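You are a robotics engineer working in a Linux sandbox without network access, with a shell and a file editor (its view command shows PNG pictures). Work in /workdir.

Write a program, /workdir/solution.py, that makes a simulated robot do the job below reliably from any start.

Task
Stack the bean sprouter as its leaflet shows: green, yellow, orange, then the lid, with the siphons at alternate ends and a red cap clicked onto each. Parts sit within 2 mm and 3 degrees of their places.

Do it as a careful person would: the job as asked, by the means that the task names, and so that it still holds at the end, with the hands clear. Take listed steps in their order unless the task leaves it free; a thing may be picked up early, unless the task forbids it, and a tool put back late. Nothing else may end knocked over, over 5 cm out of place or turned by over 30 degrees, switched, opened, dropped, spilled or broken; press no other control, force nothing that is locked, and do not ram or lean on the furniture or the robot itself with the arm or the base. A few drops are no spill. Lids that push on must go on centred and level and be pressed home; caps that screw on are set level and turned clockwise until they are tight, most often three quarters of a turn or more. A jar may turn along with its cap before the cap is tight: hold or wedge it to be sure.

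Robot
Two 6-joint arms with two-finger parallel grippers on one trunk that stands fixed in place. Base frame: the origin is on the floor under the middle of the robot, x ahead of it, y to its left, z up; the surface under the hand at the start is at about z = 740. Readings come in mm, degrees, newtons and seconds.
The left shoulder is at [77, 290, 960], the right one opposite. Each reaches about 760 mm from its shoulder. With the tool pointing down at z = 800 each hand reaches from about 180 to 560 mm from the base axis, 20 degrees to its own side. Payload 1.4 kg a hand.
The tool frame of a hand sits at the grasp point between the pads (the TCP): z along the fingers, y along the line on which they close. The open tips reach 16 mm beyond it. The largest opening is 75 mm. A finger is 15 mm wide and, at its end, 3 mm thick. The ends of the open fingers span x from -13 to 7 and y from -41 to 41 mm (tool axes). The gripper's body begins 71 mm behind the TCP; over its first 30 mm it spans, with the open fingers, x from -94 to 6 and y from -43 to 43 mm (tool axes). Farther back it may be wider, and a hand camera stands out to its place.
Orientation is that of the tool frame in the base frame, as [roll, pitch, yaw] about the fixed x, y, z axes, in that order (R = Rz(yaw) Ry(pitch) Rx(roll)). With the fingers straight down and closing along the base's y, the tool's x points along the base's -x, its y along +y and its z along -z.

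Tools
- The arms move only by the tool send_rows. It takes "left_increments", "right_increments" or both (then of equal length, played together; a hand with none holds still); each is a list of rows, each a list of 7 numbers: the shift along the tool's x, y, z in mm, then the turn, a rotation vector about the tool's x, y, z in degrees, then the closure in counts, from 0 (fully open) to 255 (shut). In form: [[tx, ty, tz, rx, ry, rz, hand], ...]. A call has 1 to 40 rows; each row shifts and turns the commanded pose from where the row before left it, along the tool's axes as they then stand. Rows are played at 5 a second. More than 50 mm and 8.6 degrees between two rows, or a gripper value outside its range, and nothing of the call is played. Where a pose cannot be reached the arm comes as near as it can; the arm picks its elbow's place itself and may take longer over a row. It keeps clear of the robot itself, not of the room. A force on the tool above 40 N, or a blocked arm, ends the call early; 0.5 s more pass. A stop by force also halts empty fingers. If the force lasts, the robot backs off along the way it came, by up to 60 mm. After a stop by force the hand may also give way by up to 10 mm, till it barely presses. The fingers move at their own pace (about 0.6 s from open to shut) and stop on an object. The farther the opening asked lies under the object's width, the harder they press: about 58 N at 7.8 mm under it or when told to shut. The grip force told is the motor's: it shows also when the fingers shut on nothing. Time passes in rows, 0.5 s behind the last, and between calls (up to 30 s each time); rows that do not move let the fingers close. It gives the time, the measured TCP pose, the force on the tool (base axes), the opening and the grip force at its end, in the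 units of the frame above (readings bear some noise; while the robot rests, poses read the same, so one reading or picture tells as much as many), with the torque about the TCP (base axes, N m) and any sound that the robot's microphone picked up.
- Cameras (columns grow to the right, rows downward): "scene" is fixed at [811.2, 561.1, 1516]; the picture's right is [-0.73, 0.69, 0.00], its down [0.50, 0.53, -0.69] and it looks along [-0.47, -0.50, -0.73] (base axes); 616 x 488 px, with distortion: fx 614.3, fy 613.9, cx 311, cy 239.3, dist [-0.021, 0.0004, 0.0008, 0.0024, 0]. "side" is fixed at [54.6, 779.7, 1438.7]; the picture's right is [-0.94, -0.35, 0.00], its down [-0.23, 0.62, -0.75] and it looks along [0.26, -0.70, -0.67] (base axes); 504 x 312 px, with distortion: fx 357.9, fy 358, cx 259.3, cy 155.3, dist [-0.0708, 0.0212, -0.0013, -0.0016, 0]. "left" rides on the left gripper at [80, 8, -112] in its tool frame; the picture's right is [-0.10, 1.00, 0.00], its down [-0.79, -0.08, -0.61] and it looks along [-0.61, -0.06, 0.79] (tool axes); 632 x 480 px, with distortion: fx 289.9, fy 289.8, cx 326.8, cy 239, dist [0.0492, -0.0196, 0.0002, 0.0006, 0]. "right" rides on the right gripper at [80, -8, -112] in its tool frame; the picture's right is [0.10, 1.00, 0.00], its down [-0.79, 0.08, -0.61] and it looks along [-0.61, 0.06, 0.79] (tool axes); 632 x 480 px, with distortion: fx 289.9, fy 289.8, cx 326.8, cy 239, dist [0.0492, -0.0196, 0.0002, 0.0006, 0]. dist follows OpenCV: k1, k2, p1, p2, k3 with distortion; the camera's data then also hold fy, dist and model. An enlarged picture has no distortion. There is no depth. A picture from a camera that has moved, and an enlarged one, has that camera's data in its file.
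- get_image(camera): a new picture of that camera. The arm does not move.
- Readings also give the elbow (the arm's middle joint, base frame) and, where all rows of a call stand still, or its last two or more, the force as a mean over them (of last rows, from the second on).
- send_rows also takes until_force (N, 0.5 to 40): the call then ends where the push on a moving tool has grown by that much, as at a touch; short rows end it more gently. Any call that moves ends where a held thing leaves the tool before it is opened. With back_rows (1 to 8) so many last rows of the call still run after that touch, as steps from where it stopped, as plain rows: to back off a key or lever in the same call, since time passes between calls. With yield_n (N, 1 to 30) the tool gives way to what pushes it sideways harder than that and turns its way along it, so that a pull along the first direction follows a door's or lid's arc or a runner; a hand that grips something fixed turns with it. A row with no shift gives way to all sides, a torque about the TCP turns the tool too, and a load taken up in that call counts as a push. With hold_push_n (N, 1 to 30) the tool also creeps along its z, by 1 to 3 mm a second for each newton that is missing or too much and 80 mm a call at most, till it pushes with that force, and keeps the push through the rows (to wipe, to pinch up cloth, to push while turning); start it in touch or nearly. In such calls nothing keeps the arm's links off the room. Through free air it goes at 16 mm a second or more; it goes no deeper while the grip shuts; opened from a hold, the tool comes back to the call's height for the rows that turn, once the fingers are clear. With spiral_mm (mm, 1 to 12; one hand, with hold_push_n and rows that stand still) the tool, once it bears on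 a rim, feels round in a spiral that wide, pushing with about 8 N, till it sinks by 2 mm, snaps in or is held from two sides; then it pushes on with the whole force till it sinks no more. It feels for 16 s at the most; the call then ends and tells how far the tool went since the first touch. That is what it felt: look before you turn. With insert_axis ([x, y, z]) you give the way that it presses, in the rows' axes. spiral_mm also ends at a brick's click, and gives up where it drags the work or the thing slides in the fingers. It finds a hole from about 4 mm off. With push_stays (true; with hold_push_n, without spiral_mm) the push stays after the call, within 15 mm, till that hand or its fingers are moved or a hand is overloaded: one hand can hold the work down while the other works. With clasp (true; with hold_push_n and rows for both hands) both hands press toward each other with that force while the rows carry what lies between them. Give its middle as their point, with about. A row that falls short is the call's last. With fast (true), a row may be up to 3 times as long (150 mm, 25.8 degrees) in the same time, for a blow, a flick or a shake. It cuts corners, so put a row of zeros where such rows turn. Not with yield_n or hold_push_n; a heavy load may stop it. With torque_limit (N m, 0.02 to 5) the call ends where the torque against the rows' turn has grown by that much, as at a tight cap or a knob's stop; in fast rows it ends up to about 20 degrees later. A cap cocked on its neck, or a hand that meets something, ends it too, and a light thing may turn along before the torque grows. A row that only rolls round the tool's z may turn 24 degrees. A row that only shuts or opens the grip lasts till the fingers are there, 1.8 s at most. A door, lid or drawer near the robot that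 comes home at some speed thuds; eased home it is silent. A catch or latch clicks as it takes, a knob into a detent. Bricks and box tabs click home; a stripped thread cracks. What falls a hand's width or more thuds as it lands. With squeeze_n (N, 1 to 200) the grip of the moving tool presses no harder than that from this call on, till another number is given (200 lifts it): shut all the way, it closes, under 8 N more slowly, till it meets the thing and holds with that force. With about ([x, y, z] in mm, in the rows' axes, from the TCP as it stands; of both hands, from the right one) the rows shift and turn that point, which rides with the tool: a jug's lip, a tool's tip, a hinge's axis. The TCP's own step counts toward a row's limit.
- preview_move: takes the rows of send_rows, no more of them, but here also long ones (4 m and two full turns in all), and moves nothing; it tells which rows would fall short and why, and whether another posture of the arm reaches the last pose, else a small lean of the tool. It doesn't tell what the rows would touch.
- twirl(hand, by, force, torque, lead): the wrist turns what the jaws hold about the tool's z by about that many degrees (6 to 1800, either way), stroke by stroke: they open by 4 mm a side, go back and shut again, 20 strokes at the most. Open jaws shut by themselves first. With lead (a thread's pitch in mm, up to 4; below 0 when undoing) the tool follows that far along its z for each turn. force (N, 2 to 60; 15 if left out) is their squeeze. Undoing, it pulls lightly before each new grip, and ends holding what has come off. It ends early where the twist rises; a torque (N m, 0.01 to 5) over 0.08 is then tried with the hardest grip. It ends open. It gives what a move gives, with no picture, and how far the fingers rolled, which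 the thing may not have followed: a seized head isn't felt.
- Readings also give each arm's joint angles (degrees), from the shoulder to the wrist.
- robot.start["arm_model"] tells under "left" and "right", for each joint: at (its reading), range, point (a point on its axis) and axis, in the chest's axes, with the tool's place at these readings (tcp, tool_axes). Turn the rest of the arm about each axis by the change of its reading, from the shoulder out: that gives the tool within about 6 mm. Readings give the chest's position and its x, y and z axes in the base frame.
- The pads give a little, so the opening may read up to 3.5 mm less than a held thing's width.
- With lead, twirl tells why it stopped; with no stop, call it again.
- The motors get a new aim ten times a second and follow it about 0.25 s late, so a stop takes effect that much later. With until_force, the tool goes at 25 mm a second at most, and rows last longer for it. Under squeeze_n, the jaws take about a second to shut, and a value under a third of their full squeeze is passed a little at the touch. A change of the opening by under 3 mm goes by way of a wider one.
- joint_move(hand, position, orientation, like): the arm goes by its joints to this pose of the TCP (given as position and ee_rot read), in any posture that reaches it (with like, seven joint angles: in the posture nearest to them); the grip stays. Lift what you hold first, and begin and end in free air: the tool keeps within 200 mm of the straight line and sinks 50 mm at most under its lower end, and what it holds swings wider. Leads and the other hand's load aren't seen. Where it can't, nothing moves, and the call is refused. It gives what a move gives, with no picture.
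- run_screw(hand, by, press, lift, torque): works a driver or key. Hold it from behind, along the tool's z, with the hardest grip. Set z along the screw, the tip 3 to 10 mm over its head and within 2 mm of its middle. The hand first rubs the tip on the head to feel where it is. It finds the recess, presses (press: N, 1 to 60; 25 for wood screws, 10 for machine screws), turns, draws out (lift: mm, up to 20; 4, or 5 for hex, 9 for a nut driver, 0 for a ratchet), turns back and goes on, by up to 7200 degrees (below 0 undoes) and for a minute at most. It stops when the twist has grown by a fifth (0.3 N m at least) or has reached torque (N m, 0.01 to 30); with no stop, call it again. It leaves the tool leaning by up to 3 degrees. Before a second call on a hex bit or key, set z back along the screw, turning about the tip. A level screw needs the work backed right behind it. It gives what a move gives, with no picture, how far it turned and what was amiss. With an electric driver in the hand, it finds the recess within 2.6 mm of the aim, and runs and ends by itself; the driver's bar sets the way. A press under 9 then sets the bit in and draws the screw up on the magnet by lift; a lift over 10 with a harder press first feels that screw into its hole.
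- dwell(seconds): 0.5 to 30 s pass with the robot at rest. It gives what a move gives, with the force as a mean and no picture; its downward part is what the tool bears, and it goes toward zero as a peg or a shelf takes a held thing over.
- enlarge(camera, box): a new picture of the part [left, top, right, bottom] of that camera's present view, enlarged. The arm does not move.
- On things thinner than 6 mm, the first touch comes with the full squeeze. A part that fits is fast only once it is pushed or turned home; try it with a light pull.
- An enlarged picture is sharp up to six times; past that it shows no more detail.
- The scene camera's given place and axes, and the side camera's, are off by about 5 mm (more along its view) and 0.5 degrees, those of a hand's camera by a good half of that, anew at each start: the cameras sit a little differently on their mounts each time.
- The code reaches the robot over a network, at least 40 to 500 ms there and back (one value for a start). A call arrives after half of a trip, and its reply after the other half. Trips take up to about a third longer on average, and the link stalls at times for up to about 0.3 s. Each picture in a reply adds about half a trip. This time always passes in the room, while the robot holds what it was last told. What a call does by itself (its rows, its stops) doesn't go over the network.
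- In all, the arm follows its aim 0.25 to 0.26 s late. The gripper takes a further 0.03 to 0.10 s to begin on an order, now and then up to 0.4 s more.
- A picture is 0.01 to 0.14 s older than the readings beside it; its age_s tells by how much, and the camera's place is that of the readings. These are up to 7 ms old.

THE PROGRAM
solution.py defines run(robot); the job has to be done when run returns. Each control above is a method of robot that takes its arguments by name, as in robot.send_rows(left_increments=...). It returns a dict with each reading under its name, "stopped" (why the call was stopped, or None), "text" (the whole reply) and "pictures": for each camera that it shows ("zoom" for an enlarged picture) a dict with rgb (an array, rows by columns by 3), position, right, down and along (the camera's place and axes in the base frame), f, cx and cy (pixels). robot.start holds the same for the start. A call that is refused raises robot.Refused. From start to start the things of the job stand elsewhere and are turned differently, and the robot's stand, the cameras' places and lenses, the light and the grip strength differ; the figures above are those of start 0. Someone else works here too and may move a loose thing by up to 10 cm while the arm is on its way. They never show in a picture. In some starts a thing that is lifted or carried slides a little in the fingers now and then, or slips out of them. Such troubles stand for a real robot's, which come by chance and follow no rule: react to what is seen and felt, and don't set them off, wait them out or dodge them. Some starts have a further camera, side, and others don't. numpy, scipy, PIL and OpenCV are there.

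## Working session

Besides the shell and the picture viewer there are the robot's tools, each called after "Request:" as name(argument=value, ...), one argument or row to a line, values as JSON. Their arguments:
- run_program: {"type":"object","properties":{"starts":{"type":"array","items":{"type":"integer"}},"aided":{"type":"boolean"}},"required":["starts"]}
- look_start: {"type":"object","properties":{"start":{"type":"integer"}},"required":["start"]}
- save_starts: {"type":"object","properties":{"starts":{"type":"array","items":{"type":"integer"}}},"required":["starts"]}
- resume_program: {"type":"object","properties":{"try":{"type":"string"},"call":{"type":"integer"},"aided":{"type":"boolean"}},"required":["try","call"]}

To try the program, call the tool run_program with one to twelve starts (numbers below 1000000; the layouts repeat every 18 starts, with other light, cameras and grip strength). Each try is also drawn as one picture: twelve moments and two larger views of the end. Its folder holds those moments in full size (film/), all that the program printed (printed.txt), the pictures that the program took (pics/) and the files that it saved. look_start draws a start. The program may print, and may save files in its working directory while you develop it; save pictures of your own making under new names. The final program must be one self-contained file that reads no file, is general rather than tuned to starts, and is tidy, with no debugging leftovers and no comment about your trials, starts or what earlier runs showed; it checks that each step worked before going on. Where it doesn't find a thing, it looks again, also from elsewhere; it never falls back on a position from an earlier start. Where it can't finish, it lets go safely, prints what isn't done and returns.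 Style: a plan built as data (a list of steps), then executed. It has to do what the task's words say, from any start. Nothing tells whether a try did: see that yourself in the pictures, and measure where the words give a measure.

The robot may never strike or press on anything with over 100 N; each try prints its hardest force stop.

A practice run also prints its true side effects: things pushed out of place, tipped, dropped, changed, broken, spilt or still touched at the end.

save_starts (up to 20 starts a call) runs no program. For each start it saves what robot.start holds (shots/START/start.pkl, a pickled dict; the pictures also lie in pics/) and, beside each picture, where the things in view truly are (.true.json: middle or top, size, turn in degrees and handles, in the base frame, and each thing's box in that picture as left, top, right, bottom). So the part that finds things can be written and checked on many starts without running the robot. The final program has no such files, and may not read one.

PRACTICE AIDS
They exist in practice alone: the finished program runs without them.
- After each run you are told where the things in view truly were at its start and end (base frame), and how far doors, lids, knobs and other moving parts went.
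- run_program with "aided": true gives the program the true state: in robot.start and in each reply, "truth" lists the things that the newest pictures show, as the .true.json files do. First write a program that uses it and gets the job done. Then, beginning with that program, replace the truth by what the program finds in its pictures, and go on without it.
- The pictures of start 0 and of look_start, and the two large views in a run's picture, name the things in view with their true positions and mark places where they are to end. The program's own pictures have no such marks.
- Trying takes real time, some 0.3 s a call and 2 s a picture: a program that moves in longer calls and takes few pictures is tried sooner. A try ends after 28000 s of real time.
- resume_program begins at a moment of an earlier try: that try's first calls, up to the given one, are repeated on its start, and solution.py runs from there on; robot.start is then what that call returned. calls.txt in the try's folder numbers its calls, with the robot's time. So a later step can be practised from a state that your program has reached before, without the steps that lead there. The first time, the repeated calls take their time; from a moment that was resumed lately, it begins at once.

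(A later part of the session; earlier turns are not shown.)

```bash
cd /workdir && cat dev/src/50_eyes.py dev/src/60_motion.py
```

```text
# ------------------------------------------------------------------ looking

class Eyes:
    """Takes pictures and brings the world up to date with them."""

    NOISE = spread(0.12, 0.12, 0.2, 0.15, 0.15, 0.08)

    def __init__(self, robot, world):
        self.robot, self.world = robot, world
        self.shaken = False
        self.lenses = {camera: View(picture) for camera, picture in robot.start["pictures"].items()}
        self.fixed = tuple(camera for camera in self.lenses if camera not in HANDS)

    def take(self, camera, points=None):
        """A new view, enlarged about the points if they are given; None if they are out of the picture."""
        lens = self.lenses[camera]
        lens.pose = self.world.frame(camera + " camera")
        low, high = np.zeros(2), lens.size
        if points is not None:
            pixels = lens.project(points)
            low, high = np.maximum(pixels.min(0), 0), np.minimum(pixels.max(0), lens.size)
            if (high - low < 4).any():
                return None
        share = max(((high - low + 8) / lens.size).max(), 1 / 6)
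        if share > 0.7:
            reply = self.robot.get_image(camera=camera)
        else:
            size = share * lens.size
            corner = np.clip((low + high - size) / 2, 0, lens.size - size)
            reply = self.robot.enlarge(camera=camera, box=[int(value) for value in (*corner, *(corner + size))])
        self.world.listen(reply)
        view = View(reply["pictures"].get("zoom") or reply["pictures"][camera], camera)
        view.pose = lens.pose
        if camera in HANDS:
            for hull in finger_hulls(self.world.arms[camera].gap):
                view.hide(apply(self.world.frame(camera), hull), 1.0)
        return view

    def around(self, name, T=None):
        T = self.world.frame(name) if T is None else T
        return apply(T, corners(kind_of(name), 10))

    def find_fingers(self, hand):
        """Learns how the hand's camera sits from where it sees the open fingers."""
        view = self.take(hand)
        view.hidden[:] = 0
        T = self.world.frame(hand)
        fit = fit_pose(view, "fingers", T, self.doubt(view, hand), T, 8)
        if fit.support > 0.7:
            self.accept(view, hand, fit)

    def doubt(self, view, name):
        return self.world.belief.doubt(*self.world.relation(view.camera + " camera", name)) + self.NOISE

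    def match(self, view, name, start=None, reach=None, slack=0.0, kind=None):
        """Fits a part, or with kind a piece of it, leaving out what the other parts and the arms hide."""
        world = self.world
        view.pose, guess = world.frame(view.camera + " camera"), world.frame(name)
        doubt = self.doubt(view, name) + slack
        reach = reach or min(1.5 + 2.5 * math.sqrt(np.trace(doubt[:3, :3])), 22)
        blocks = world.blocks([] if kind else [name], not kind and name not in CAPS)[world.leaflet is None:]
        balls = np.vstack([world.balls(hand) for hand in HANDS if hand != view.camera]) * (1, 1, 1, 1.2)
        return fit_pose(view, kind or kind_of(name), guess, doubt, guess if start is None else start, reach,
                        blocks, balls, name in world.base_of)

    def accept(self, view, name, fit):
        relation = self.world.relation(view.camera + " camera", name)
        self.world.belief.update(*relation, inv(view.pose) @ fit.pose, fit.information, self.NOISE)
        view.pose = self.world.frame(view.camera + " camera")

    def track(self, view, name, kind=None):
        """Whether a part is seen about where it is believed to be; None if the view can't tell.

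        Where the fit is poor, it is tried whether an arm has given way, and then whether the part has shifted too.
        """
        world = self.world
        if view is None or (name in CAPS and view.scale(world.frame(name)[:3, 3]) < 1.0):
            return None
        function, names = world.relation(view.camera + " camera", name)
        arms = {source: spread(0.4, 0.3, 0.4, 1, 1, 0.7) for source in names if source.endswith("offsets")}
        shifted = {name: world.slack(name, *((3, 3, 5, 5) if name in world.parent else (7, 0.3, 0.3, 5)))}
        best, chosen = self.match(view, name, kind=kind), {}
        if best.seen < 0.14:
            return None
        slacks = [arms] * bool(arms) + [{**arms, **shifted}]
        for slack in [] if kind or (arms and name in CAPS and name in world.parent) else slacks:
            if best.support < 0.85 or best.surprise > 4:
                fit = self.match(view, name, slack=world.belief.effect(function, slack))
                if fit.seen > 0.3 and fit.support > max(best.support + 0.08 if best.surprise < 4 else 0, 0.68):
                    best, chosen = fit, slack
        if best.support < 0.6 or best.surprise > 5:
            return False if best.seen > 0.5 else None
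        for source, covariance in chosen.items():
            world.belief.loosen(source, covariance)
            log("    loosened", source, view.camera, kind or name)  # DEV
        self.shaken |= bool(chosen)
        self.accept(view, name, best)
        return True

    def look(self, cameras, names):
        """Looks closely at parts; for each, whether some camera saw it, or None if none could tell."""
        caps, boxes = [name for name in names if name in CAPS], [name for name in names if name not in CAPS]
        sights = []
        for camera in cameras:
            if boxes:
                view = self.take(camera, np.vstack([self.around(name) for name in boxes]))
                sights += [(view, name, None) for name in boxes]
            for cap in caps:
                view = self.take(camera, np.vstack([self.around(cap), self.around(cap) - (0, 0, 12)]))
                sights += [(view, cap, None)] + [(view, name, "siphon") for name in boxes if cap in self.world.parent]
        for _ in range(2):
            self.shaken = False
            verdicts = [(kind or name, self.track(view, name, kind)) for view, name, kind in sights]
            if not self.shaken or len(sights) == 1:
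                break
        return {name: next((seen for seen in (True, False) if (name, seen) in verdicts), None) for name in names}

    def aimed(self, view):
        """Whether it is known well enough which way the camera looks."""
        doubt = self.world.belief.doubt(*self.world.relation(None, view.camera + " camera"))
        return np.trace(doubt[3:5, 3:5]) < 2.5

    def scan(self, camera):
        """Checks the known parts in a whole picture and looks for the others; returns the verdicts on the known."""
        world, view, verdicts = self.world, self.take(camera), {}
        for name in PARTS:
            aimed = self.aimed(view)
            if name in world.covered or not (aimed or name in TRAYS):
                continue
            if name in world.known and aimed:
                verdicts[name] = self.track(view, name)
            elif name in world.known:
                self.recognise(view, name, box_candidates(view, name, world.frame(name)[2, 3]))
            elif name in CAPS:
                self.find_cap(view, name)
            else:
                heights = [world.frame(name)[2, 3]] if name in world.base_of else [TABLE]
                self.recognise(view, name, [T for z in heights for T in box_candidates(view, name, z)])
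        if world.leaflet is None and self.aimed(view):
            foot, score = leaflet_foot(view)
            log("leaflet", camera, round(score, 2), None if foot is None else foot[:2, 3])  # DEV
            world.leaflet = foot if score > 0.78 else None
        return verdicts

    def vacant(self, name, T):
        """Whether a part could be at T, for all that is known of the others."""
        if min(norm(T[:2, 3] - arm.base[:2]) for arm in self.world.arms.values()) > 680:
            return False
        if self.world.leaflet is not None and apply(inv(self.world.leaflet), T[:3, 3])[0] > 60 * (name not in CAPS):
            return False
        others = [other for other in self.world.known if other != name and (other in CAPS) == (name in CAPS)]
        return all(norm(self.world.frame(other)[:3, 3] - T[:3, 3]) > (13 if name in CAPS else 30) for other in others)

    def recognise(self, view, name, guesses):
        """Takes the guess that an enlarged picture bears out, if there is one."""
        world, new = self.world, name not in self.world.known
        former = world.belief.mean.get(name)
        for guess in guesses:
            if not self.vacant(name, guess):
                continue
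            if former is not None and guess[:3, 0] @ former[:3, 0] < 0:
                guess = guess @ turn(z=180)
            if new:
                world.belief.set(name, guess, spread(40, 40, 0.2, 0.15, 0.15, 15))
            fit = self.match(view, name, guess, 14)
            if fit.support < 0.4 or fit.seen < 0.45:
                continue
            close = self.take(view.camera, self.around(name, fit.pose))
            fit = self.match(close, name, fit.pose, 5)
            if fit.support < 0.72 or fit.seen < 0.45 or fit.surprise > 5:
                continue
            if new and name in TRAYS and name not in world.base_of:
                lead = siphon_contrast(close, fit.pose) - siphon_contrast(close, fit.pose @ turn(z=180))
                log("siphon", name, round(lead, 2))  # DEV
                if abs(lead) < 0.3:
                    continue
                if lead < 0:
                    world.belief.mean[name] = guess @ turn(z=180)
                    fit = self.match(close, name, fit.pose @ turn(z=180), 2)
            self.accept(close, name, fit)
            world.known.add(name)
            view.pose = close.pose
            return
        if new and former is not None:
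            world.belief.mean[name] = former

    def surface(self, view, pixel):
        """The height of what a small thing at this pixel rests on."""
        heights = [TABLE]
        for name in set(self.world.in_view()) - set(CAPS):
            T = self.world.frame(name) @ shift(z=FLOOR[name])
            if (np.abs(apply(inv(T), view.on_plane(pixel, T[2, 3] + CAP_RADIUS))[:2]) < HALF).all():
                heights.append(T[2, 3])
        return max(heights)

    def find_cap(self, view, name):
        """Tries the red spots in turn; a cap that has been handled may also lie or stand on its head."""
        world, former = self.world, self.world.belief.mean.get(name)
        near = (300, 100) if former is None else former[:2, 3]
        spots = [(view.on_plane(pixel, self.surface(view, pixel) + 9.5) - (0, 0, 9.5), area)
                 for pixel, area in red_spots(view)]
        for foot, area in sorted(spots, key=lambda spot: norm(spot[0][:2] - near)):
            if not (90 < area / view.scale(foot) ** 2 < 700 and self.vacant(name, shift(*foot))):
                continue
            close = self.take(view.camera, self.around(name, shift(*foot)))
            guesses = [shift(*foot) @ rest for rest in cap_rests()[:1 if former is None else None]]
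            guess = max(guesses, key=lambda T: self.try_cap(close, name, T)[0])
            _, fit = self.try_cap(close, name, guess)
            if fit.support > 0.75 and fit.seen > 0.6:
                self.accept(close, name, fit)
                world.known.add(name)
                return
        if former is not None:
            world.belief.mean[name] = former

    def try_cap(self, view, name, guess):
        self.world.belief.set(name, guess, 0.0)
        self.world.loosen(name, 20, 0.2 if guess[2, 3] < TABLE + 0.1 else 0.5, 0.3, 20 * abs(guess[2, 0]))
        fit = self.match(view, name, guess, 4)
        return fit.support, fit


# ------------------------------------------------------------------- moving

def other(hand):
    return HANDS[hand == "left"]


class Mover:
    """Brings the tools to true poses by ways that keep clear of everything known."""

    def __init__(self, robot, world):
        self.robot, self.world = robot, world
        self.stations = {hand: self.station_poses(arm) for hand, arm in world.arms.items()}

    def rows(self, hand, readings):
        arm = self.world.arms[hand]
        closure = round(255 * (1 - arm.opening / OPEN))
        return [[*to_vector(inv(a) @ b).round(4).tolist(), closure] for a, b in zip([arm.reading] + readings, readings)]

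    def play(self, hand, readings, **options):
        """Moves through poses as the arm reads them; returns why it was stopped, if it was."""
        rows = self.rows(hand, readings)
        for first in range(0, len(rows), 40):
            reply = self.robot.send_rows(**{hand + "_increments": rows[first:first + 40]}, **options)
            self.world.note(reply)
            if "left the tool" in str(reply["stopped"]):
                self.world.note(self.robot.dwell(seconds=1.0))
            self.check_load(hand)
            if "out of reach" in reply["text"]:
                raise Trouble(f"the {hand} hand fell short")
            if reply["stopped"]:
                return reply["stopped"]
        return None

    def check_load(self, hand):
        name, arm = self.world.load(hand), self.world.arms[hand]
        if name and arm.gap < 0.45 * GRIPS[kind_of(name)].holding:
            self.world.attach(name, None)
            self.world.known.discard(name)
            raise Trouble(f"{name} has left the fingers")

    def readings(self, hand, poses):
        return [self.world.arms[hand].bent(T, -self.world.offsets(hand)) for T in poses]

    def follow(self, hand, poses):
        stopped = self.play(hand, self.readings(hand, poses))
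        if stopped:
            raise Trouble(f"the {hand} hand was stopped: {stopped}")

    def line(self, hand, T, step=12.0):
        self.follow(hand, straight(self.world.frame(hand), T, step))

    def lower(self, hand, depth):
        """A slow stroke downward; where it meets something, the soft arm presses by about 2 N for each mm left."""
        self.line(hand, shift(z=-depth) @ self.world.frame(hand), 3)

    def settle(self, hand, T, tolerance):
        """Repeats a short move until the readings have got there, as friction holds the joints back."""
        for _ in range(4):
            if norm((self.world.frame(hand) - T)[:3, 3] * (1, 1, 0.7)) < tolerance:
                return
            self.line(hand, T, 8)

    def approach(self, hand, T, tolerance):
        """Comes down to T with a run-up that moves every joint the same way each time, so that friction repeats."""
        arm = self.world.arms[hand]
        ways = np.sign(arm.inverse(shift(z=20) @ T) - arm.inverse(T) + (1, 0, 0, 0, 1, 1))
        for repeat in range(5):
            now = self.world.frame(hand)
            aim = between(T, now, 0.35 if repeat else 0)
            run_up = [arm.bent(shift(z=height) @ aim, ways * bias)
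                      for height, bias in ((15, 1.2), (15, 1.2), (12, 0.6), (9, 0), (6, 0), (3, 0), (0, 0))]
            self.follow(hand, straight(now, shift(z=max(T[2, 3] + 15 - now[2, 3], 0)) @ now, 7) + run_up)
            if norm((self.world.frame(hand) - T)[:3, 3] * (1, 1, 0.3)) < tolerance + 0.1 * repeat:
                return

    def grip(self, hand, opening):
        arm = self.world.arms[hand]
        arm.opening = opening
        self.play(hand, [arm.reading])

    def swept(self, hand, poses):
        """The balls of an arm and its load at each pose."""
        world, arm, poses = self.world, self.world.arms[hand], np.asarray(poses)
        balls, name = arm.balls(poses, max(arm.gap, arm.opening)), world.load(hand)
        if name:
            return np.hstack([balls, place_balls(poses @ world.belief.mean[name], part_balls(kind_of(name)))])
        return balls

    def routes(self, hand, A, B, floor):
        """Ways from A to B, the low and direct ones first."""
        arm = self.world.arms[hand]
        options = itertools.product(range(0, 200, 20), (0, 60, 130, 200))
        for rise, pull in sorted(options, key=lambda option: option[0] + option[1] / 2):
            z = max(min(A[2, 3], B[2, 3]), floor) + rise
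            a, b = (shift(z=max(z - T[2, 3], 0)) @ T for T in (A, B))
            c, d = (shift(*unit(arm.base[:2] - T[:2, 3]) * np.clip(norm(arm.base[:2] - T[:2, 3]) - 220, 0, pull)) @ T
                    for T in (a, b))
            legs = [straight(A, a, 20), straight(a, c, 25), arm.arc(c, d), straight(d, b, 25), straight(b, B, 20)]
            yield [T for leg in legs for T in leg + leg[-1:]]

    def travel(self, hand, goal):
        world, start, name = self.world, self.world.frame(hand), self.world.load(hand)
        blocks, neighbour = world.blocks([name], solid=True), world.balls(other(hand))
        hanging = start[2, 3] - self.swept(hand, [start])[0, :, 2].min()
        floor = TABLE + hanging + (40 if name in CAPS else 70)
        best, most = None, 2.0
        for poses in self.routes(hand, start, goal, floor):
            if world.margin(hand, poses).min() < min(world.margin(hand, [start, goal]).min(), 2) - 1:
                continue
            path = np.array([start] + poses)
            balls = self.swept(hand, path)
            room = np.minimum(clearance(balls, blocks), ball_clearance(balls, neighbour) - 15)
            upright = [(norm((path - path[end])[:, :2], axis=(1, 2)) < 0.01) & (room > room[end] - 4) for end in (0, -1)]
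            least = np.where(np.any(upright, 0), 12, room).min()
            if least > most + 0.5 and self.playable(hand, poses):
                best, most = poses, least
            if most > 11:
                break
        if best is None:
            raise Trouble(f"no clear way for the {hand} hand")
        self.follow(hand, best)

    def playable(self, hand, poses):
        """Asks the robot whether the arm gets through the poses without meeting the robot itself."""
        rows = self.rows(hand, self.readings(hand, poses[::-1][::1 + len(poses) // 20][::-1]))
        reply = self.robot.preview_move(**{hand + "_increments": rows})
        self.world.listen(reply)
        return "fall short" not in reply["text"]

    @staticmethod
    def station_poses(arm):
        options = itertools.product(range(-72, 73, 12), (200, 260, 320, 380, 440), (150, 210, 270, 330),
                                    range(-75, 76, 25), (0, 20, 40))
        return np.array([hand_pose(apply(level(*arm.base[:2], TABLE, bearing), (radius, 0, height)), bearing + swing, lean)
                         for bearing, radius, height, swing, lean in options])

    def watch(self, hand, point, way=()):
        """Brings a hand to where its camera sees a point, clear of the other's way and from another side than its end."""
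        world, partner = self.world, other(hand)
        now = world.frame(hand)
        poses = np.concatenate([[now], self.stations[hand]])
        cameras = poses @ world.belief.mean[hand + " camera"]
        rays = point - cameras[:, :3, 3]
        x, y, z = np.einsum("nji,nj->in", cameras[:, :3, :3], rays)
        framing = ramp(np.abs(np.arctan2(x, z)), 0.3, 1.0) + ramp(np.abs(np.arctan2(y, z) + 0.32), 0.06, 0.45)
        cost = np.abs(norm(rays, axis=1) - 290) + 500 * framing + 200 * ramp(-unit(rays)[:, 2], 0.7, 0.3)
        cost[1:] += 40 + 0.08 * norm(poses[1:, :3, 3] - now[:3, 3], axis=1) + 1e4 * (world.margin(hand, poses[1:]) < 6)
        others = world.arms[partner].balls([world.frame(partner), *way], OPEN)
        if way:
            view = unit(point - (way[-1] @ world.belief.mean[partner + " camera"])[:3, 3])
            cost += 150 * ramp(unit(rays) @ view, 0.55, 1)
        blocks = world.blocks(solid=True)
        probes = point + np.array([(0, 0, 0), (50, 0, 0), (-50, 0, 0), (0, 50, 0), (0, -50, 0)])
        choices = []
        for i in np.argsort(cost)[:np.sum(cost < (1e4 if way else 450))]:
            balls = self.swept(hand, poses[i:i + 1])
            if ball_clearance(balls, others)[0] > 60 and clearance(balls, blocks)[0] > 30:
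                choices.append((cost[i] + 250 * (1 - in_sight(cameras[i, :3, 3], probes, [], others[-1]).mean()), i))
            if len(choices) == 40:
                break
        for _, i in sorted(choices)[:8]:
            try:
                log("watch", hand, round(_), "dist", round(norm(rays[i])), "elev", round(-unit(rays[i])[2], 2), "frame", round(framing[i], 2))  # DEV
                return None if i == 0 else self.travel(hand, poses[i])
            except Trouble:
                continue
        raise Trouble(f"no place for the {hand} hand to watch from")
```

```bash
cd /workdir && cat dev/src/70_planner.py dev/src/80_job.py dev/src/90_dev.py
```

```text
# ----------------------------------------------------------------- planning

Move = namedtuple("Move", "cost name hand grasp base seat")


def grasps(kind):
    """Tool poses in a part's frame, and how much each is disliked."""
    if kind == "cap":
        holds = [((0, 0, 15), yaw, 0.0) for yaw in range(0, 360, 15)]
    elif kind == "lid":
        holds = [((0, 0, 24), yaw, 0.0) for yaw in (0, 180)]
    else:
        x, y = HALF - WALL / 2
        holds = [hold for side, way, offset in itertools.product((-1, 1), (0, 180), (0, -22, 22))
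                 for hold in (((offset, side * y, 29), way, abs(offset) / 25),
                              ((side * x, offset, 29), way + 90, 0.5 + 0.1 * side + abs(offset) / 25))]
    options = list(itertools.product(holds, (0, 10, 20, 30, -10)))
    poses = [hand_pose(point, yaw, lean) @ shift(1.5, 0, -8) for (point, yaw, _), lean in options]
    return np.array(poses), np.array([dislike + (lean / 22) ** 2 for (_, _, dislike), lean in options])


class Planner:
    """Chooses the hand and the grasp, and a place to set a part down where one grasp won't do."""

    def __init__(self, world):
        self.world = world
        self.grasps = {kind: grasps(kind) for kind in GRIPS}
        self.tried = []
        self.ground = None

    def costs(self, poses, blocks, opening):
        """For each hand and tool pose, how tight it is there and above it for the joints and the fingers."""
        both = np.stack([poses, shift(z=HOVER) @ poses])
        near = [(B, half) for B, half in blocks if norm(B[:3, 3] - poses[:, :3, 3], axis=1).min() < norm(half) + 200]
        near += [(shift(z=TABLE - 106), np.array([2e3, 2e3, 100]))]
        costs = np.full((2, len(poses)), np.inf)
        for cost, hand in zip(costs, HANDS):
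            margin = self.world.margin(hand, both).min(0)
            able = margin > 3
            if able.any():
                room = clearance(self.world.arms[hand].balls(both[:, able], opening), near).reshape(2, -1).min(0)
                tight = 3 * ramp(margin[able], 25, 3) ** 3 + 3 * ramp(room, 14, 2) ** 2
                reach = norm(poses[able, :2, 3] - self.world.arms[hand].base[:2], axis=1)
                cost[able] = np.where(room > 2, tight + reach / 1000, np.inf)
            for tried in self.tried:
                cost += 0.6 * (norm((poses - tried)[:, :3] * (60, 60, 60, 1), axis=(1, 2)) < 25)
        return costs

    def grasp_costs(self, kind, T, blocks, opening):
        return self.costs(T @ self.grasps[kind][0], blocks, opening)

    def best(self, name, picking, placing, base, seat):
        total = picking + placing + self.grasps[kind_of(name)][1]
        hand, grasp = np.unravel_index(np.argmin(total), total.shape)
        return Move(total[hand, grasp], name, HANDS[hand], self.grasps[kind_of(name)][0][grasp], base, seat)

    def direct(self, names, base, below, options):
        """The best move of one of the parts to one of the seats on a base at below, and what placing costs."""
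        kind = kind_of(names[0])
        blocks = self.world.blocks(names)
        placings = [self.grasp_costs(kind, below @ seat, blocks, GRIPS[kind].loose) for seat in options]
        moves = [self.best(name, picking, placing, base, seat)
                 for name, picking in zip(names, map(self.picking, names)) for seat, placing in zip(options, placings)]
        return min(moves, key=lambda move: move.cost), np.min(placings, 0)

    def picking(self, name):
        kind = kind_of(name)
        return self.grasp_costs(kind, self.world.frame(name), self.world.blocks([name]), GRIPS[kind].wide)

    def first_seat(self):
        """Which way round the first tray goes, so that all three are easiest to place."""
        def effort(seat):
            below, total = self.world.frame("dish"), 0.0
            for name, base in zip(TRAYS, ("dish",) + TRAYS):
                seat = seat if base == "dish" else seats(name, base)[0]
                total += min(self.direct([name], base, below, [seat])[0].cost, 9)
                below = below @ seat
            return total
        return min(seats(TRAYS[0], "dish"), key=effort)

    def note_ground(self):
        """Where the parts stand, and between them, there is free table."""
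        points = np.vstack([apply(self.world.frame(name), corners(kind_of(name))) for name in self.world.in_view()])
        self.ground = cv2.convexHull(points[:, :2].astype(np.float32))

    def free_places(self, name):
        """Level poses on the table where a part has room, the nearest first."""
        kind, T = kind_of(name), self.world.frame(name)
        steps, yaws = range(-450, 451, 25), (0,) if kind == "cap" else range(0, 360, 30)
        places = np.array([level(T[0, 3] + x, T[1, 3] + y, TABLE, yaw_of(T) + yaw)
                           for x, y in sorted(itertools.product(steps, steps), key=norm)
                           if cv2.pointPolygonTest(self.ground, (T[0, 3] + x, T[1, 3] + y), True) > 45 for yaw in yaws])
        blocks = self.world.blocks([name], solid=True) + [(shift(60, 0, TABLE), np.array([100, 500, 100]))]
        return places[clearance(place_balls(places, part_balls(kind)), blocks) > 10]

    def turn_cap(self, name):
        """A move that stands a fallen cap on the table, or else lays it so that the next one can."""
        T, blocks, wide = self.world.frame(name), self.world.blocks([name]), GRIPS["cap"].wide
        middle, lying = apply(T, (0, 0, 11)), tilt_of(T) < 135
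        axis = math.degrees(math.atan2(T[1, 2], T[0, 2]))
        places = self.free_places(name)
        places = list(places[:10]) + list(places[10:100:5])
        moves = []
        for lean, final in ((40, -36), (-36, 40), (33, -35), (-28, 40), (0, 0), (20, 20))[:None if lying else 4]:
            picks = np.array([hand_pose(middle, axis + yaw, lean) @ shift(1, 0, -12)
                              for yaw in range(0, 360, 30 if not lying else 180 if lean else 90)])
            puts = np.array([hand_pose(place[:3, 3] + (0, 0, 11), yaw, final) @ shift(1, 0, -12)
                             for place in places for yaw in range(0, 360, 20)])
            putting = self.costs(puts, blocks, wide) + norm(puts[:, :3, 3] - middle, axis=1) / 150
            for pick, picking in zip(picks, self.costs(picks, blocks, wide).T):
                ends = puts @ inv(pick) @ T
                for hand, first, second in zip(HANDS, picking, putting):
                    outward = unit(ends[:, :2, 3] - self.world.arms[hand].base[:2])
                    left_to_do = np.select([ends[:, 2, 2] > 0.9, np.abs(ends[:, 2, 2]) < 0.4],
                                           [0, 12 + 4 * np.sum(outward * ends[:, :2, 2], 1)], np.inf)
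                    total = first + second + left_to_do + (lean not in (40, -36)) + 3 * abs(pick[:3, 1] @ T[:3, 2])
                    moves.append(Move(total.min(), name, hand, inv(T) @ pick, None, ends[np.argmin(total)]))
        return min(moves, key=lambda move: move.cost)

    def plan(self, names, base, options):
        """The next move toward having one of the parts on its base."""
        standing = [name for name in names if name not in CAPS or tilt_of(self.world.frame(name)) < 45]
        move = self.carry(standing, base, options) if standing else self.turn_cap(names[0])
        if math.isinf(move.cost):
            raise Trouble(f"no grasp brings {move.name} nearer to its place")
        return move

    def carry(self, names, base, options):
        move, placing = self.direct(names, base, self.world.frame(base), options)
        if move.cost < 7:
            return move
        for name in names:
            kind, blocks, picking = kind_of(name), self.world.blocks([name]), self.picking(name)
            places = self.free_places(name)
            for T in list(places[:12]) + list(places[12::1 + 6 * (len(places) // 900)]):
                there = self.grasp_costs(kind, T, blocks, GRIPS[kind].wide)
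                first, second = self.best(name, picking, there, None, T), self.best(name, there, placing, base, None)
                cost = 3 + 0.7 * (first.cost + second.cost)
                if cost < move.cost:
                    move = first._replace(cost=cost)
        return move


# ------------------------------------------------------------------ the job

class Job:
    def __init__(self, robot):
        self.world = World(robot.start)
        self.eyes = Eyes(robot, self.world)
        self.mover = Mover(robot, self.world)
        self.planner = Planner(self.world)
        self.troubles = (Trouble, robot.Refused)
        self.picked_at = None
        self.fruitless = 0

    def search(self, found, near):
        """Looks from where the hands are, and then from elsewhere, until found() holds."""
        grid = [np.array([x, y, TABLE]) for x in (270, 430, 590) for y in (-300, -120, 60, 240, 420)]
        for point in [None] + sorted([near] + grid, key=lambda point: norm(point - near)):
            hands = HANDS
            if point is not None:
                hands = (min(HANDS, key=lambda hand: norm(point - self.world.arms[hand].base)),)
                try:
                    self.mover.watch(hands[0], point)
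                except Trouble:
                    continue
            for camera in self.eyes.fixed + hands:
                self.eyes.scan(camera)
            log("missing", set(PARTS) - self.world.known)  # DEV
            if found():
                return

    def require(self, names):
        """Makes sure that at least one of the parts has been found."""
        world = self.world
        if world.known.isdisjoint(names):
            self.search(lambda: not world.known.isdisjoint(names), world.frame(names[0])[:3, 3])
        if world.known.isdisjoint(names):
            self.fruitless += 1
            raise Trouble(f"can't find {names[0]}")

    def survey(self):
        world = self.world
        for hand in HANDS:
            self.eyes.find_fingers(hand)
        self.search(lambda: world.known == set(PARTS) and world.leaflet is not None, np.array([450, 60, TABLE]))
        if world.known != set(PARTS):
            raise Trouble("can't find " + ", ".join(sorted(set(PARTS) - world.known)))
        self.planner.note_ground()

    def refresh(self):
        """Checks that the parts are where they were, and looks round for those that aren't."""
        world = self.world
        verdicts = [self.eyes.scan(camera) for camera in HANDS + ("scene",)]
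        doubted = [name for name in world.in_view() if not any(verdict.get(name) for verdict in verdicts)
                   and any(verdict.get(name) is False for verdict in verdicts)]
        world.known -= {name for name in doubted if not self.eyes.look(self.eyes.lenses, [name])[name]}
        if world.known != set(PARTS):
            self.search(lambda: True, np.zeros(3))

    def expect(self, cameras, names, hidden=()):
        """Looks at parts; what isn't seen has to be searched for, but a cap between the fingers is felt."""
        first = self.eyes.look(cameras, names)
        lost = [name for name in names if not (first[name] or name in CAPS and name in self.world.parent)]
        second = self.eyes.look([camera for camera in self.eyes.lenses if camera not in cameras], lost)
        for name in lost:
            if not second[name] and (name not in hidden or False in (first[name], second[name])):
                self.world.known -= {name} - set(self.world.parent)
                raise Trouble(f"{name} not seen where expected")

    def goal(self, move):
        """Where a part is to go; trays and lid make up for half of what the stack has strayed from the dish."""
        if move.base is None:
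            return move.seat
        return self.world.frame(move.base) @ between(pose(), inv(self.world.stray), 0.5 * (move.name not in CAPS)) @ move.seat

    def make_room(self, hand, stops, point):
        """The idle hand goes where it sees a point and is out of the way of a hand that visits the stops."""
        arm, hovers = self.world.arms[hand], [shift(z=60) @ T for T in stops]
        way = [T for A, B in zip([self.world.frame(hand)] + hovers, hovers) for T in arm.arc(A, B)]
        self.mover.watch(other(hand), point, way + stops)

    def pick(self, move):
        world, mover, name, hand = self.world, self.mover, move.name, move.hand
        grip, planned = GRIPS[kind_of(name)], world.frame(name)
        world.arms[hand].opening = grip.wide
        mover.travel(hand, shift(z=HOVER) @ planned @ move.grasp)
        for height in (HOVER - 10, 0):
            self.expect([hand], [name])
            if norm(to_vector(inv(planned) @ world.frame(name))) > 14:
                raise Trouble(f"{name} has moved")
            target = shift(z=height) @ world.frame(name) @ move.grasp
            mover.line(hand, target, 5)
            if world.frame(hand)[2, 3] - target[2, 3] > 10:
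                raise Trouble(f"the fingers met something on their way to {name}")
            mover.settle(hand, target, 1.5)
        self.expect([hand], [name])
        miss = to_vector(inv(world.frame(hand)) @ world.frame(name) @ move.grasp)
        log("grasp miss", miss)  # DEV
        if norm(miss) > 7:
            raise Trouble(f"{name} has moved")
        mover.settle(hand, world.frame(name) @ move.grasp, 1.8)
        mover.grip(hand, 0)
        world.loosen(name, 1.5, 0.4, 1, 1.5)
        if not 0.5 < world.arms[hand].gap / grip.holding < 2:
            raise Trouble(f"the fingers have not closed on {name}")
        self.eyes.look([hand], [name])
        world.attach(name, hand)
        self.picked_at = world.frame(hand)

    def lift(self, hand):
        """Raises a load, first drawing it out from under what overhangs it."""
        world, name, start = self.world, self.world.load(hand), self.world.frame(hand)

        def way(offset):
            low, out = shift(z=7) @ start, shift(*offset, 7) @ start
            top = shift(*offset, HOVER + 15) @ start
            return straight(start, low, 4) + [low] + straight(low, out, 8) + [out] + straight(out, top, 10)

        def merit(offset):
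            room = clearance(self.mover.swept(hand, way(offset)), world.blocks([name])).min()
            return min(room, 7) - norm(offset) / 15

        offsets = itertools.product((0, 15, 30, 45, -15), (0, -15, 15))
        self.mover.follow(hand, way(max(offsets, key=merit)))
        world.loosen(name, 0.4, 0.4 if name in CAPS else 2, 1.5, 0.5)
        self.expect([hand], [name])

    def put_down(self, hand, tool):
        """Sets the load on the table, with the tool about at the given pose."""
        world, name = self.world, self.world.load(hand)
        self.make_room(hand, [tool], tool[:3, 3])
        self.mover.travel(hand, shift(z=HOVER) @ tool)
        self.eyes.scan(hand)
        self.mover.settle(hand, shift(z=HOVER - 10) @ tool, 1.5)
        for _ in range(2):
            self.mover.lower(hand, max(lowest(kind_of(name), world.frame(name)) - TABLE, 0) + 1.5)
        self.release(hand)
        world.known.discard(name)

    def miss(self, move):
        """The held part's pose in its goal's frame; a cap's turn doesn't count."""
        T = inv(self.goal(move)) @ self.world.frame(move.name)
        return T @ turn(z=-yaw_of(T)) if move.name in CAPS else T

    def aim(self, move, offset):
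        """The tool pose that has the held part so far from its goal."""
        goal = self.goal(move)
        return goal @ shift(*offset) @ inv(goal @ self.miss(move)) @ self.world.frame(move.hand)

    def place(self, move):
        """Lines the held part up over its base by sight and lowers it, again if it doesn't go home."""
        world, name, hand = self.world, move.name, move.hand
        self.expect([other(hand)], [move.base])
        tool = self.goal(move) @ inv(world.belief.mean[name])
        self.mover.travel(hand, shift(z=HOVER + 8 * (name in CAPS)) @ tool)
        middle = (self.goal(move) + world.frame(move.base))[:3, 3] / 2 + (0, 0, 25)
        self.make_room(hand, [tool], middle)
        self.expect([hand, other(hand), "scene"], [move.base, name])
        drift = np.zeros(2)
        for count in range(PROBES):
            radius = min(0.25 * max(count - 2, 0), 1.6 if name in CAPS else 0.7)
            start = self.line_up(move, radius * np.array([math.cos(2.4 * count), math.sin(2.4 * count)]) - drift)
            if not self.enter(move):
                continue
            end = self.miss(move)[:2, 3]
            if self.click(move) if name in CAPS else norm(end) < 0.8 + 0.1 * count:
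                return self.release(hand)
            drift = np.clip(0.5 * (drift + end - start), -1, 1)
        raise Trouble(f"{name} doesn't go into its place")

    def line_up(self, move, aside):
        """Holds the part just above where it enters its base; returns how far beside its goal it is."""
        for count in range(5):
            self.mover.approach(move.hand, self.aim(move, (*aside, ENTRY[kind_of(move.name)] + 3.5)), 0.6)
            self.world.loosen(move.name, 0.15, 0.15, 0.3, 0.1)
            self.expect([move.hand, other(move.hand)], [move.base, move.name], hidden=[move.base])
            miss = to_vector(self.miss(move))
            log("miss", miss, _truths(self, move))  # DEV
            if norm(miss[:2] - aside) < 0.7 + 0.1 * count and abs(miss[5]) < 0.7:
                break
        return miss[:2]

    def enter(self, move):
        """Lowers the part by a short stroke, which presses only lightly where it catches; tells whether it went in."""
        world, name, hand = self.world, move.name, move.hand
        entry = ENTRY[kind_of(name)]
        self.mover.lower(hand, self.miss(move)[2, 3] - (entry - 6 if name in CAPS else -1.5))
        if name not in CAPS or self.miss(move)[2, 3] > entry - 4.5:
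            world.loosen(name, 0.5, 0.7, 1, 0.5)
            world.loosen(move.base, 0.4, 0, 0, 0.3)
            self.eyes.look([hand, other(hand)], [move.base, name])
        inside = self.miss(move)[2, 3] < (entry - 3 if name in CAPS else 3)
        log("enter", to_vector(self.miss(move)), _truths(self, move))  # DEV
        if inside and name not in CAPS:
            world.rest(name, move.base, 0.7)
        return inside

    def click(self, move):
        """Presses a cap that is on its siphon, harder if it doesn't click; tells whether it can be let go."""
        world = self.world
        for beyond in (4, 2, 2):
            self.mover.lower(move.hand, max(self.miss(move)[2, 3], 0) + beyond)
            if not world.clicked:
                world.loosen(move.name, 0.7, 1, 1.5, 0.7)
                self.eyes.look([move.hand, other(move.hand)], [move.base, move.name])
                log("unclicked", to_vector(self.miss(move)))  # DEV
            if world.clicked or self.miss(move)[2, 3] > 10:
                return world.clicked
        return True

    def release(self, hand):
        world, name = self.world, self.world.load(hand)
        grip = GRIPS[kind_of(name)]
        world.attach(name, None)
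        world.loosen(name, 1.5, 1.5, 1.5, 1.5)
        self.mover.grip(hand, grip.loose)
        self.mover.line(hand, shift(z=HOVER + 4) @ world.frame(hand))

    def offset(self, name, base):
        """How far a part is from its place on a base: across, up, and in degrees."""
        miss = to_vector(self.world.seating(name, base)[1])
        return np.array([norm(miss[:2]), abs(miss[2]), 0 if name in CAPS else norm(miss[3:])])

    def sits(self, name, base):
        """Whether a part is in its place: a cap by its click, or else as the pictures show it."""
        if name in CAPS and self.world.clicked:
            return True
        if name not in self.world.known or self.offset(name, base).max() > 8:
            return False
        self.world.loosen(base, 0.5, 0, 0, 0.3)
        seen = self.eyes.look(HANDS + self.eyes.fixed, [name, base])[name]
        log_sits(self, name, base)  # DEV
        if not seen or (self.offset(name, base) > (4, 1 if name in CAPS else 2.5, 2)).any():
            return False
        self.world.rest(name, base, 0.1)
        log_sits(self, name, base)  # DEV
        return self.offset(name, base)[0] < 1.5

    def recover(self):
        """Draws the hands back from what they are close to, and sets down what they hold."""
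        world = self.world
        for hand in HANDS:
            name = world.load(hand)
            if name in CAPS and world.clicked:
                self.release(hand)
                continue
            balls = self.mover.swept(hand, [world.frame(hand)])[0]
            if clearance(balls, world.blocks([name], solid=True)) < 8 or balls[:, 2].min() < TABLE + 40:
                if not name:
                    self.mover.grip(hand, max(world.arms[hand].opening, 26))
                self.mover.line(hand, shift(z=HOVER) @ world.frame(hand))
            if name:
                self.put_down(hand, self.picked_at)

    def attempt(self, step, names):
        """Brings one of the parts to its place, or to where it can be grasped for that."""
        self.refresh()
        self.require([step.base])
        self.require(names)
        options = [self.planner.first_seat()] if step.base == "dish" else seats(step.part, step.base)
        names = [name for name in names if name in self.world.known]
        inside = [name for name in names if self.world.holds(step.base, name)]
        move = self.planner.plan(inside or names, step.base, options)
        log_move(self, move)  # DEV
        self.planner.tried.append(self.world.frame(move.name) @ move.grasp)
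        self.make_room(move.hand, [self.planner.tried[-1], self.goal(move) @ move.grasp], self.goal(move)[:3, 3])
        self.pick(move)
        if move.name in CAPS and move.base and self.offset(move.name, move.base)[0] < 5:
            self.click(move)
            return self.release(move.hand)
        self.lift(move.hand)
        if move.base is None:
            self.put_down(move.hand, move.seat @ move.grasp)
        else:
            self.place(move)

    def perform(self, step):
        world = self.world
        world.clicked = False
        names = [name for name in PARTS if kind_of(name) == step.part and name not in world.base_of]
        for _ in range(ATTEMPTS):
            try:
                self.recover()
                name = min(names, key=lambda name: self.offset(name, step.base).max())
                if self.sits(name, step.base):
                    return world.join(name, step.base)
                self.attempt(step, names)
            except self.troubles as trouble:
                print(f"{step.part} onto {step.base}: {trouble}")
                if self.fruitless == 2:
                    break
        raise Trouble("too many attempts")

    def withdraw(self):
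        """Lets go of what is held and takes both hands clear of everything."""
        top = [name for name in self.world.base_of if name not in CAPS][-1:]
        for _ in range(2):
            try:
                self.recover()
                for hand, name in itertools.product(HANDS, top):
                    self.mover.watch(hand, self.world.frame(name)[:3, 3])
                return
            except self.troubles as trouble:
                print(f"withdrawing: {trouble}")


def run(robot):
    robot = spy(robot)  # DEV
    job, remaining = Job(robot), list(PLAN)
    DEVS["job"] = job  # DEV
    try:
        job.survey()
        while remaining:
            job.perform(remaining[0])
            remaining.pop(0)
            DEVS["last"] = DEVS["n"]  # DEV
    except job.troubles as trouble:
        print(f"Giving up: {trouble}")
    job.withdraw()
    for step in remaining:
        print(f"Not done: {step.part} onto {step.base}")
    if not remaining:
        print("The sprouter is stacked.")

import os as _os, time as _time, pickle as _pickle
np.set_printoptions(precision=1, suppress=True, linewidth=200)
DEVS = {"n": 0, "t": 0.0, "truth": {}, "file": None, "fit": 0, "t0": _time.time()}
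_NAMES = {'green seed tray': 'green', 'yellow seed tray': 'yellow', 'orange seed tray': 'orange', 'sprouter drip dish': 'dish', 'sprouter lid': 'lid', 'siphon cap': 'cap'}


def log(*a):
    if DEVS["file"]:
        print(f"[{DEVS['n']} {DEVS['t']:.0f}s {_time.time() - DEVS['t0']:.0f}r]", *a, file=DEVS["file"], flush=True)


def _truth(kind, T):
    ts = [t for t in DEVS["truth"] or [] if _NAMES.get(t['name']) == kind]
    if not ts:
        return ""
    c = apply(T, (0, 0, (32 if kind == 'lid' else TOP[kind]) / 2))
    t = min(ts, key=lambda t: norm(c - t['centre']))
    return f"true {t['centre']} {t['yaw']} tilt {t.get('tilt')} err {c - t['centre']}"


class spy:
    def __init__(self, robot):
        self.r, self.start, self.Refused = robot, robot.start, robot.Refused
        DEVS["file"] = open("log.txt", "w"); _os.makedirs("fits", exist_ok=True)
        import builtins
        globals()["print"] = lambda *a, **k: (builtins.print(*a, **k), None if k else log("PRINT", *a))

    def __getattr__(self, key):
        def call(**kw):
            DEVS["n"] += 1
            if DEVS["n"] - DEVS.get("last", 0) > 260:
                raise RuntimeError("dev abort")
            r = getattr(self.r, key)(**kw)
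            DEVS["t"] = r.get("time_s", DEVS["t"]); DEVS["truth"] = r.get("truth") or DEVS["truth"]
            if key == "send_rows":
                h = [h for h in HANDS if h + "_increments" in kw][0]
                log("  rows", h, len(kw[h + "_increments"]), np.array(r[h + "_position"]), "F", np.array(r[h + "_ft_force"]), "gap", r[h + "_finger_gap"], r["stopped"] or "", r.get("heard") or "",
                    *[l[50:140] for l in r["text"].split("\n") if "short" in l])
            if key == "preview_move" and "short" in r["text"]:
                log("  preview", r["text"][25:110].replace("\n", " "))
            return r
        return call


def log_move(job, m):
    w = job.world
    a, b = w.frame(m.name) @ m.grasp, job.goal(m) @ m.grasp
    log("MOVE", m.name, m.hand, "cost", round(m.cost, 1), "base", m.base, "grasp", m.grasp[:3, 3], "lean", round(180 - tilt_of(m.grasp)),
        "q", w.arms[m.hand].inverse(a).round(), w.arms[m.hand].inverse(b).round(), "to", job.goal(m)[:3, 3], "off", w.offsets(m.hand))


def log_sits(job, name, base):
    w = job.world
    log("sits", name, job.offset(name, base), (w.frame(name) - w.frame(base))[:2, 3], _truth(kind_of(name), w.frame(name)), _truth(base, w.frame(base)))


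_fit_pose = fit_pose


def fit_pose(view, kind, guess, doubt, start, reach, *rest):
    f = _fit_pose(view, kind, guess, doubt, start, reach, *rest)
    if DEVS["file"] and f.seen > 0.15:
        DEVS["fit"] += 1
        n = DEVS["fit"]
        log(f"    fit#{n} {view.camera} {kind} sup {f.support:.2f} seen {f.seen:.2f} sur {f.surprise:.1f} sc {view.scale(f.pose[:3, 3]):.1f} d", to_vector(inv(guess) @ f.pose), _truth(kind, f.pose))
        if not hasattr(view, "file"):
            view.file = f"fits/{n}.jpg"
            cv2.imwrite(view.file, view.rgb[..., ::-1].astype(np.uint8), [1, 96, cv2.IMWRITE_JPEG_SAMPLING_FACTOR, cv2.IMWRITE_JPEG_SAMPLING_FACTOR_444])
        meta = {k: getattr(view, k) for k in ("camera", "size", "focal", "centre", "dist", "pose", "file")}
        _pickle.dump((meta, cv2.imencode(".png", view.hidden)[1], (kind, guess, doubt, start, reach, *rest), tuple(f), DEVS["truth"]), open(f"fits/{n}.pkl", "wb"))
    return f


def _truths(job, m):
    def err(name):
        kind, T = kind_of(name), job.world.frame(name)
        c = apply(T, (0, 0, (32 if kind == 'lid' else TOP[kind]) / 2))
        es = [c - t['centre'] for t in DEVS["truth"] or [] if _NAMES.get(t['name']) == kind]
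        return min(es, key=norm) if es else np.full(3, np.nan)
    return f"relerr {err(m.name) - err(m.base)}"
```

```bash
cd /workdir && cat dev/sm dev/lg dev/ed.py dev/sf.py dev/exp.py dev/build.py; ls dev runs | head -100
```

```text
#!/bin/bash
# compact summary of a run
for r in "$@"; do echo "== $r"; W=260 /workdir/dev/lg $r 0 99999 'fit#|  rows|preview|siphon [gyo]|missing set|grasp m|leaflet|loosened|watch' | sed -E 's/^[0-9]+ miss \[(\S+) (\S+) .*/(\1 \2)/; s/^[0-9]+ enter \[(\S+ \S+ \S+).*/E[\1]/; s/ base .* lean/ lean/; s/ q \[.*//; s/^[0-9]+ sits [a-z]+( [0-9])? (\[[^]]*\]).*/S\2/' | tr '\n' ' ' | sed -E 's/([0-9]+ (MOVE|PRINT))/\n\1/g' | cut -c1-${W:-260} | sed '/^$/d'; echo; done
#!/bin/bash
# lg RUN_START [from to] [pattern to drop]
f=$(ls -d /workdir/runs/$(printf %03d ${1%_*})_start${1#*_})/log.txt
awk -v a=${2:-0} -v b=${3:-99999} '{n=substr($1,2)+0; if(n>=a&&n<=b) print}' $f | grep -Ev "${4:-fit#|  rows}" | sed -E 's/ [0-9]+s [0-9]+r\] +/ /; s/^\[//; s/  +/ /g; s/\[ /[/g; s/ \]/]/g; s/\.0([], ])/\1/g; s/-0\.([] ])/0\1/g; s/\.([] ])/\1/g; s/,//g' | cut -c1-${W:-170}
import glob
def sub(a,b,n=1):
    hits=[f for f in sorted(glob.glob('/workdir/dev/src/*.py')) if a in open(f).read()]
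    c=sum(open(f).read().count(a) for f in hits)
    assert c==n or (n==0 and c),(c,a)
    for f in hits:
        s=open(f).read(); open(f,'w').write(s.replace(a,b))
def span(a,b,new):
    hits=[f for f in sorted(glob.glob('/workdir/dev/src/*.py')) if a in open(f).read()]
    assert len(hits)==1,(hits,a)
    s=open(hits[0]).read(); assert s.count(a)==1,a; i=s.index(a); j=s.index(b,i+1) if b else len(s)
    open(hits[0],'w').write(s[:i]+new+s[j:])
from util import *
ims=[]
for a in sys.argv[1:]:
    r,ns=a.split(':')
    for n in ns.split(','):
        v,args,f0,tr=loadfit(r,n); f=fit_pose(v,*args); im=draw(v)
        cv2.putText(im,f'{r}:{n} {v.camera} {args[0]} {f.support:.2f} {f.seen:.2f} {f.surprise:.1f}',(5,22),0,.7,(255,255,0),2); ims.append(im)
mont(ims,3 if len(ims)>4 else 2,sc=.75 if len(ims)>4 else 1)
import sys
src=open('/workdir/dev/S.py').read()
open('/workdir/solution.py','w').write(src+'\n'+sys.stdin.read())
import glob,sys
def build(dev=True):
    out=''
    for f in sorted(glob.glob('/workdir/dev/src/*.py')):
        if not dev and 'dev' in f.split('/')[-1]: continue
        out+=''.join(l for l in open(f) if dev or '# DEV' not in l)
    return out.rstrip()+'\n'
if __name__=='__main__':
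    open('/workdir/dev/S.py','w').write(build())
    if len(sys.argv)>1: open('/workdir/solution.py','w').write(build(sys.argv[1]=='dev'))
dev:
S.py
S_old.py
__pycache__
base.py
build.py
cal2.py
cal3.py
cal4.py
col.py
ed.py
ev.py
exp.py
free.py
hb.py
intr.py
lg
sf.py
sl.py
sm
src
t1.py
t2.py
t3.py
t4.py
t5.py
t6.py
t7.py
t8.py
t9.py
util.py

runs:
002_start1
003_start9
004_start6
005_start6
006_start6
007_start0
008_start0
009_start0
010_start2
011_start0
012_start0
013_start0
014_start0
014_start1
015_start0
015_start1
016_start1
017_start1
018_start1
019_start1
019_start2
020_start1
020_start2
020_start3
020_start4
020_start5
020_start7
021_start4
022_start10
022_start11
022_start3
022_start7
022_start8
022_start9
```

```bash
cd /workdir && W=200 dev/sm 22_8 | head -70; df -h /workdir | tail -1
```

```text
== 22_8
25 MOVE green left cost 0.7 lean 0 (1.5 -0.2) (-0.6 -0.9) (-0.5 -1) (1.5 0) (-3.8 2.7) E[-2 2 3.2] (-0.8 -0.5) (0.7 -0.4) (1.1 -0.8) (0.9 0) E[1.5 -1.2 7.1] (-0.1 -1.4) (-1.2 0) (-0.7 0.1) E[-0.1 -0.3
124 MOVE cap 3 left cost 1.4 lean 0 (-0.8 0) (-0.1 0) E[-0.3 -0.1 7.7] 
173 MOVE yellow left cost 1.4 lean 10 (2.9 0.5) (0.6 0.6) (0.3 -0.6) E[-5.3 0.5 5.5] (0.8 0.2) (0.7 0.3) E[-8.9 1.1 6.4] (2.1 -0.2) (0.7 -0.1) E[-6.7 1.1 5.7] (1.8 0.9) (0.4 -0.4) E[-6.9 0.7 6.3] (0.2
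338 MOVE cap 2 left cost 1.4 lean 0 (-0.3 0.9) (0.5 0.2) E[0.1 0.2 8.8] 
387 MOVE orange left cost 0.7 lean 0 (-0.5 0.3) E[1.4 -0.6 -0.5] (-1.2 0.7) E[-7.6 0.2 5.6] (-0.6 0.5) (-0.4 0.1) E[1.7 -1.5 -0.5] (-5.9 0.3) (-1.3 0.9) E[-4.5 0.9 8.5] (-0.9 0.7) E[1.6 1.4 8.5] (-3.2
574 MOVE orange left cost 0.8 lean 0 (9.1 1.7) (1.1 -0.7) (0.1 0.2) E[1.3 -0.5 -0.5] (-1.1 1.4) (-1.6 -0.5) (0.4 0.2) (-0.9 0.9) E[1.5 0 -0.2] (-3.6 1.1) (-1.5 0.8) E[-0.9 -0.1 0.3] 

/dev/vda        252G  4.8G   77G   6% /
```

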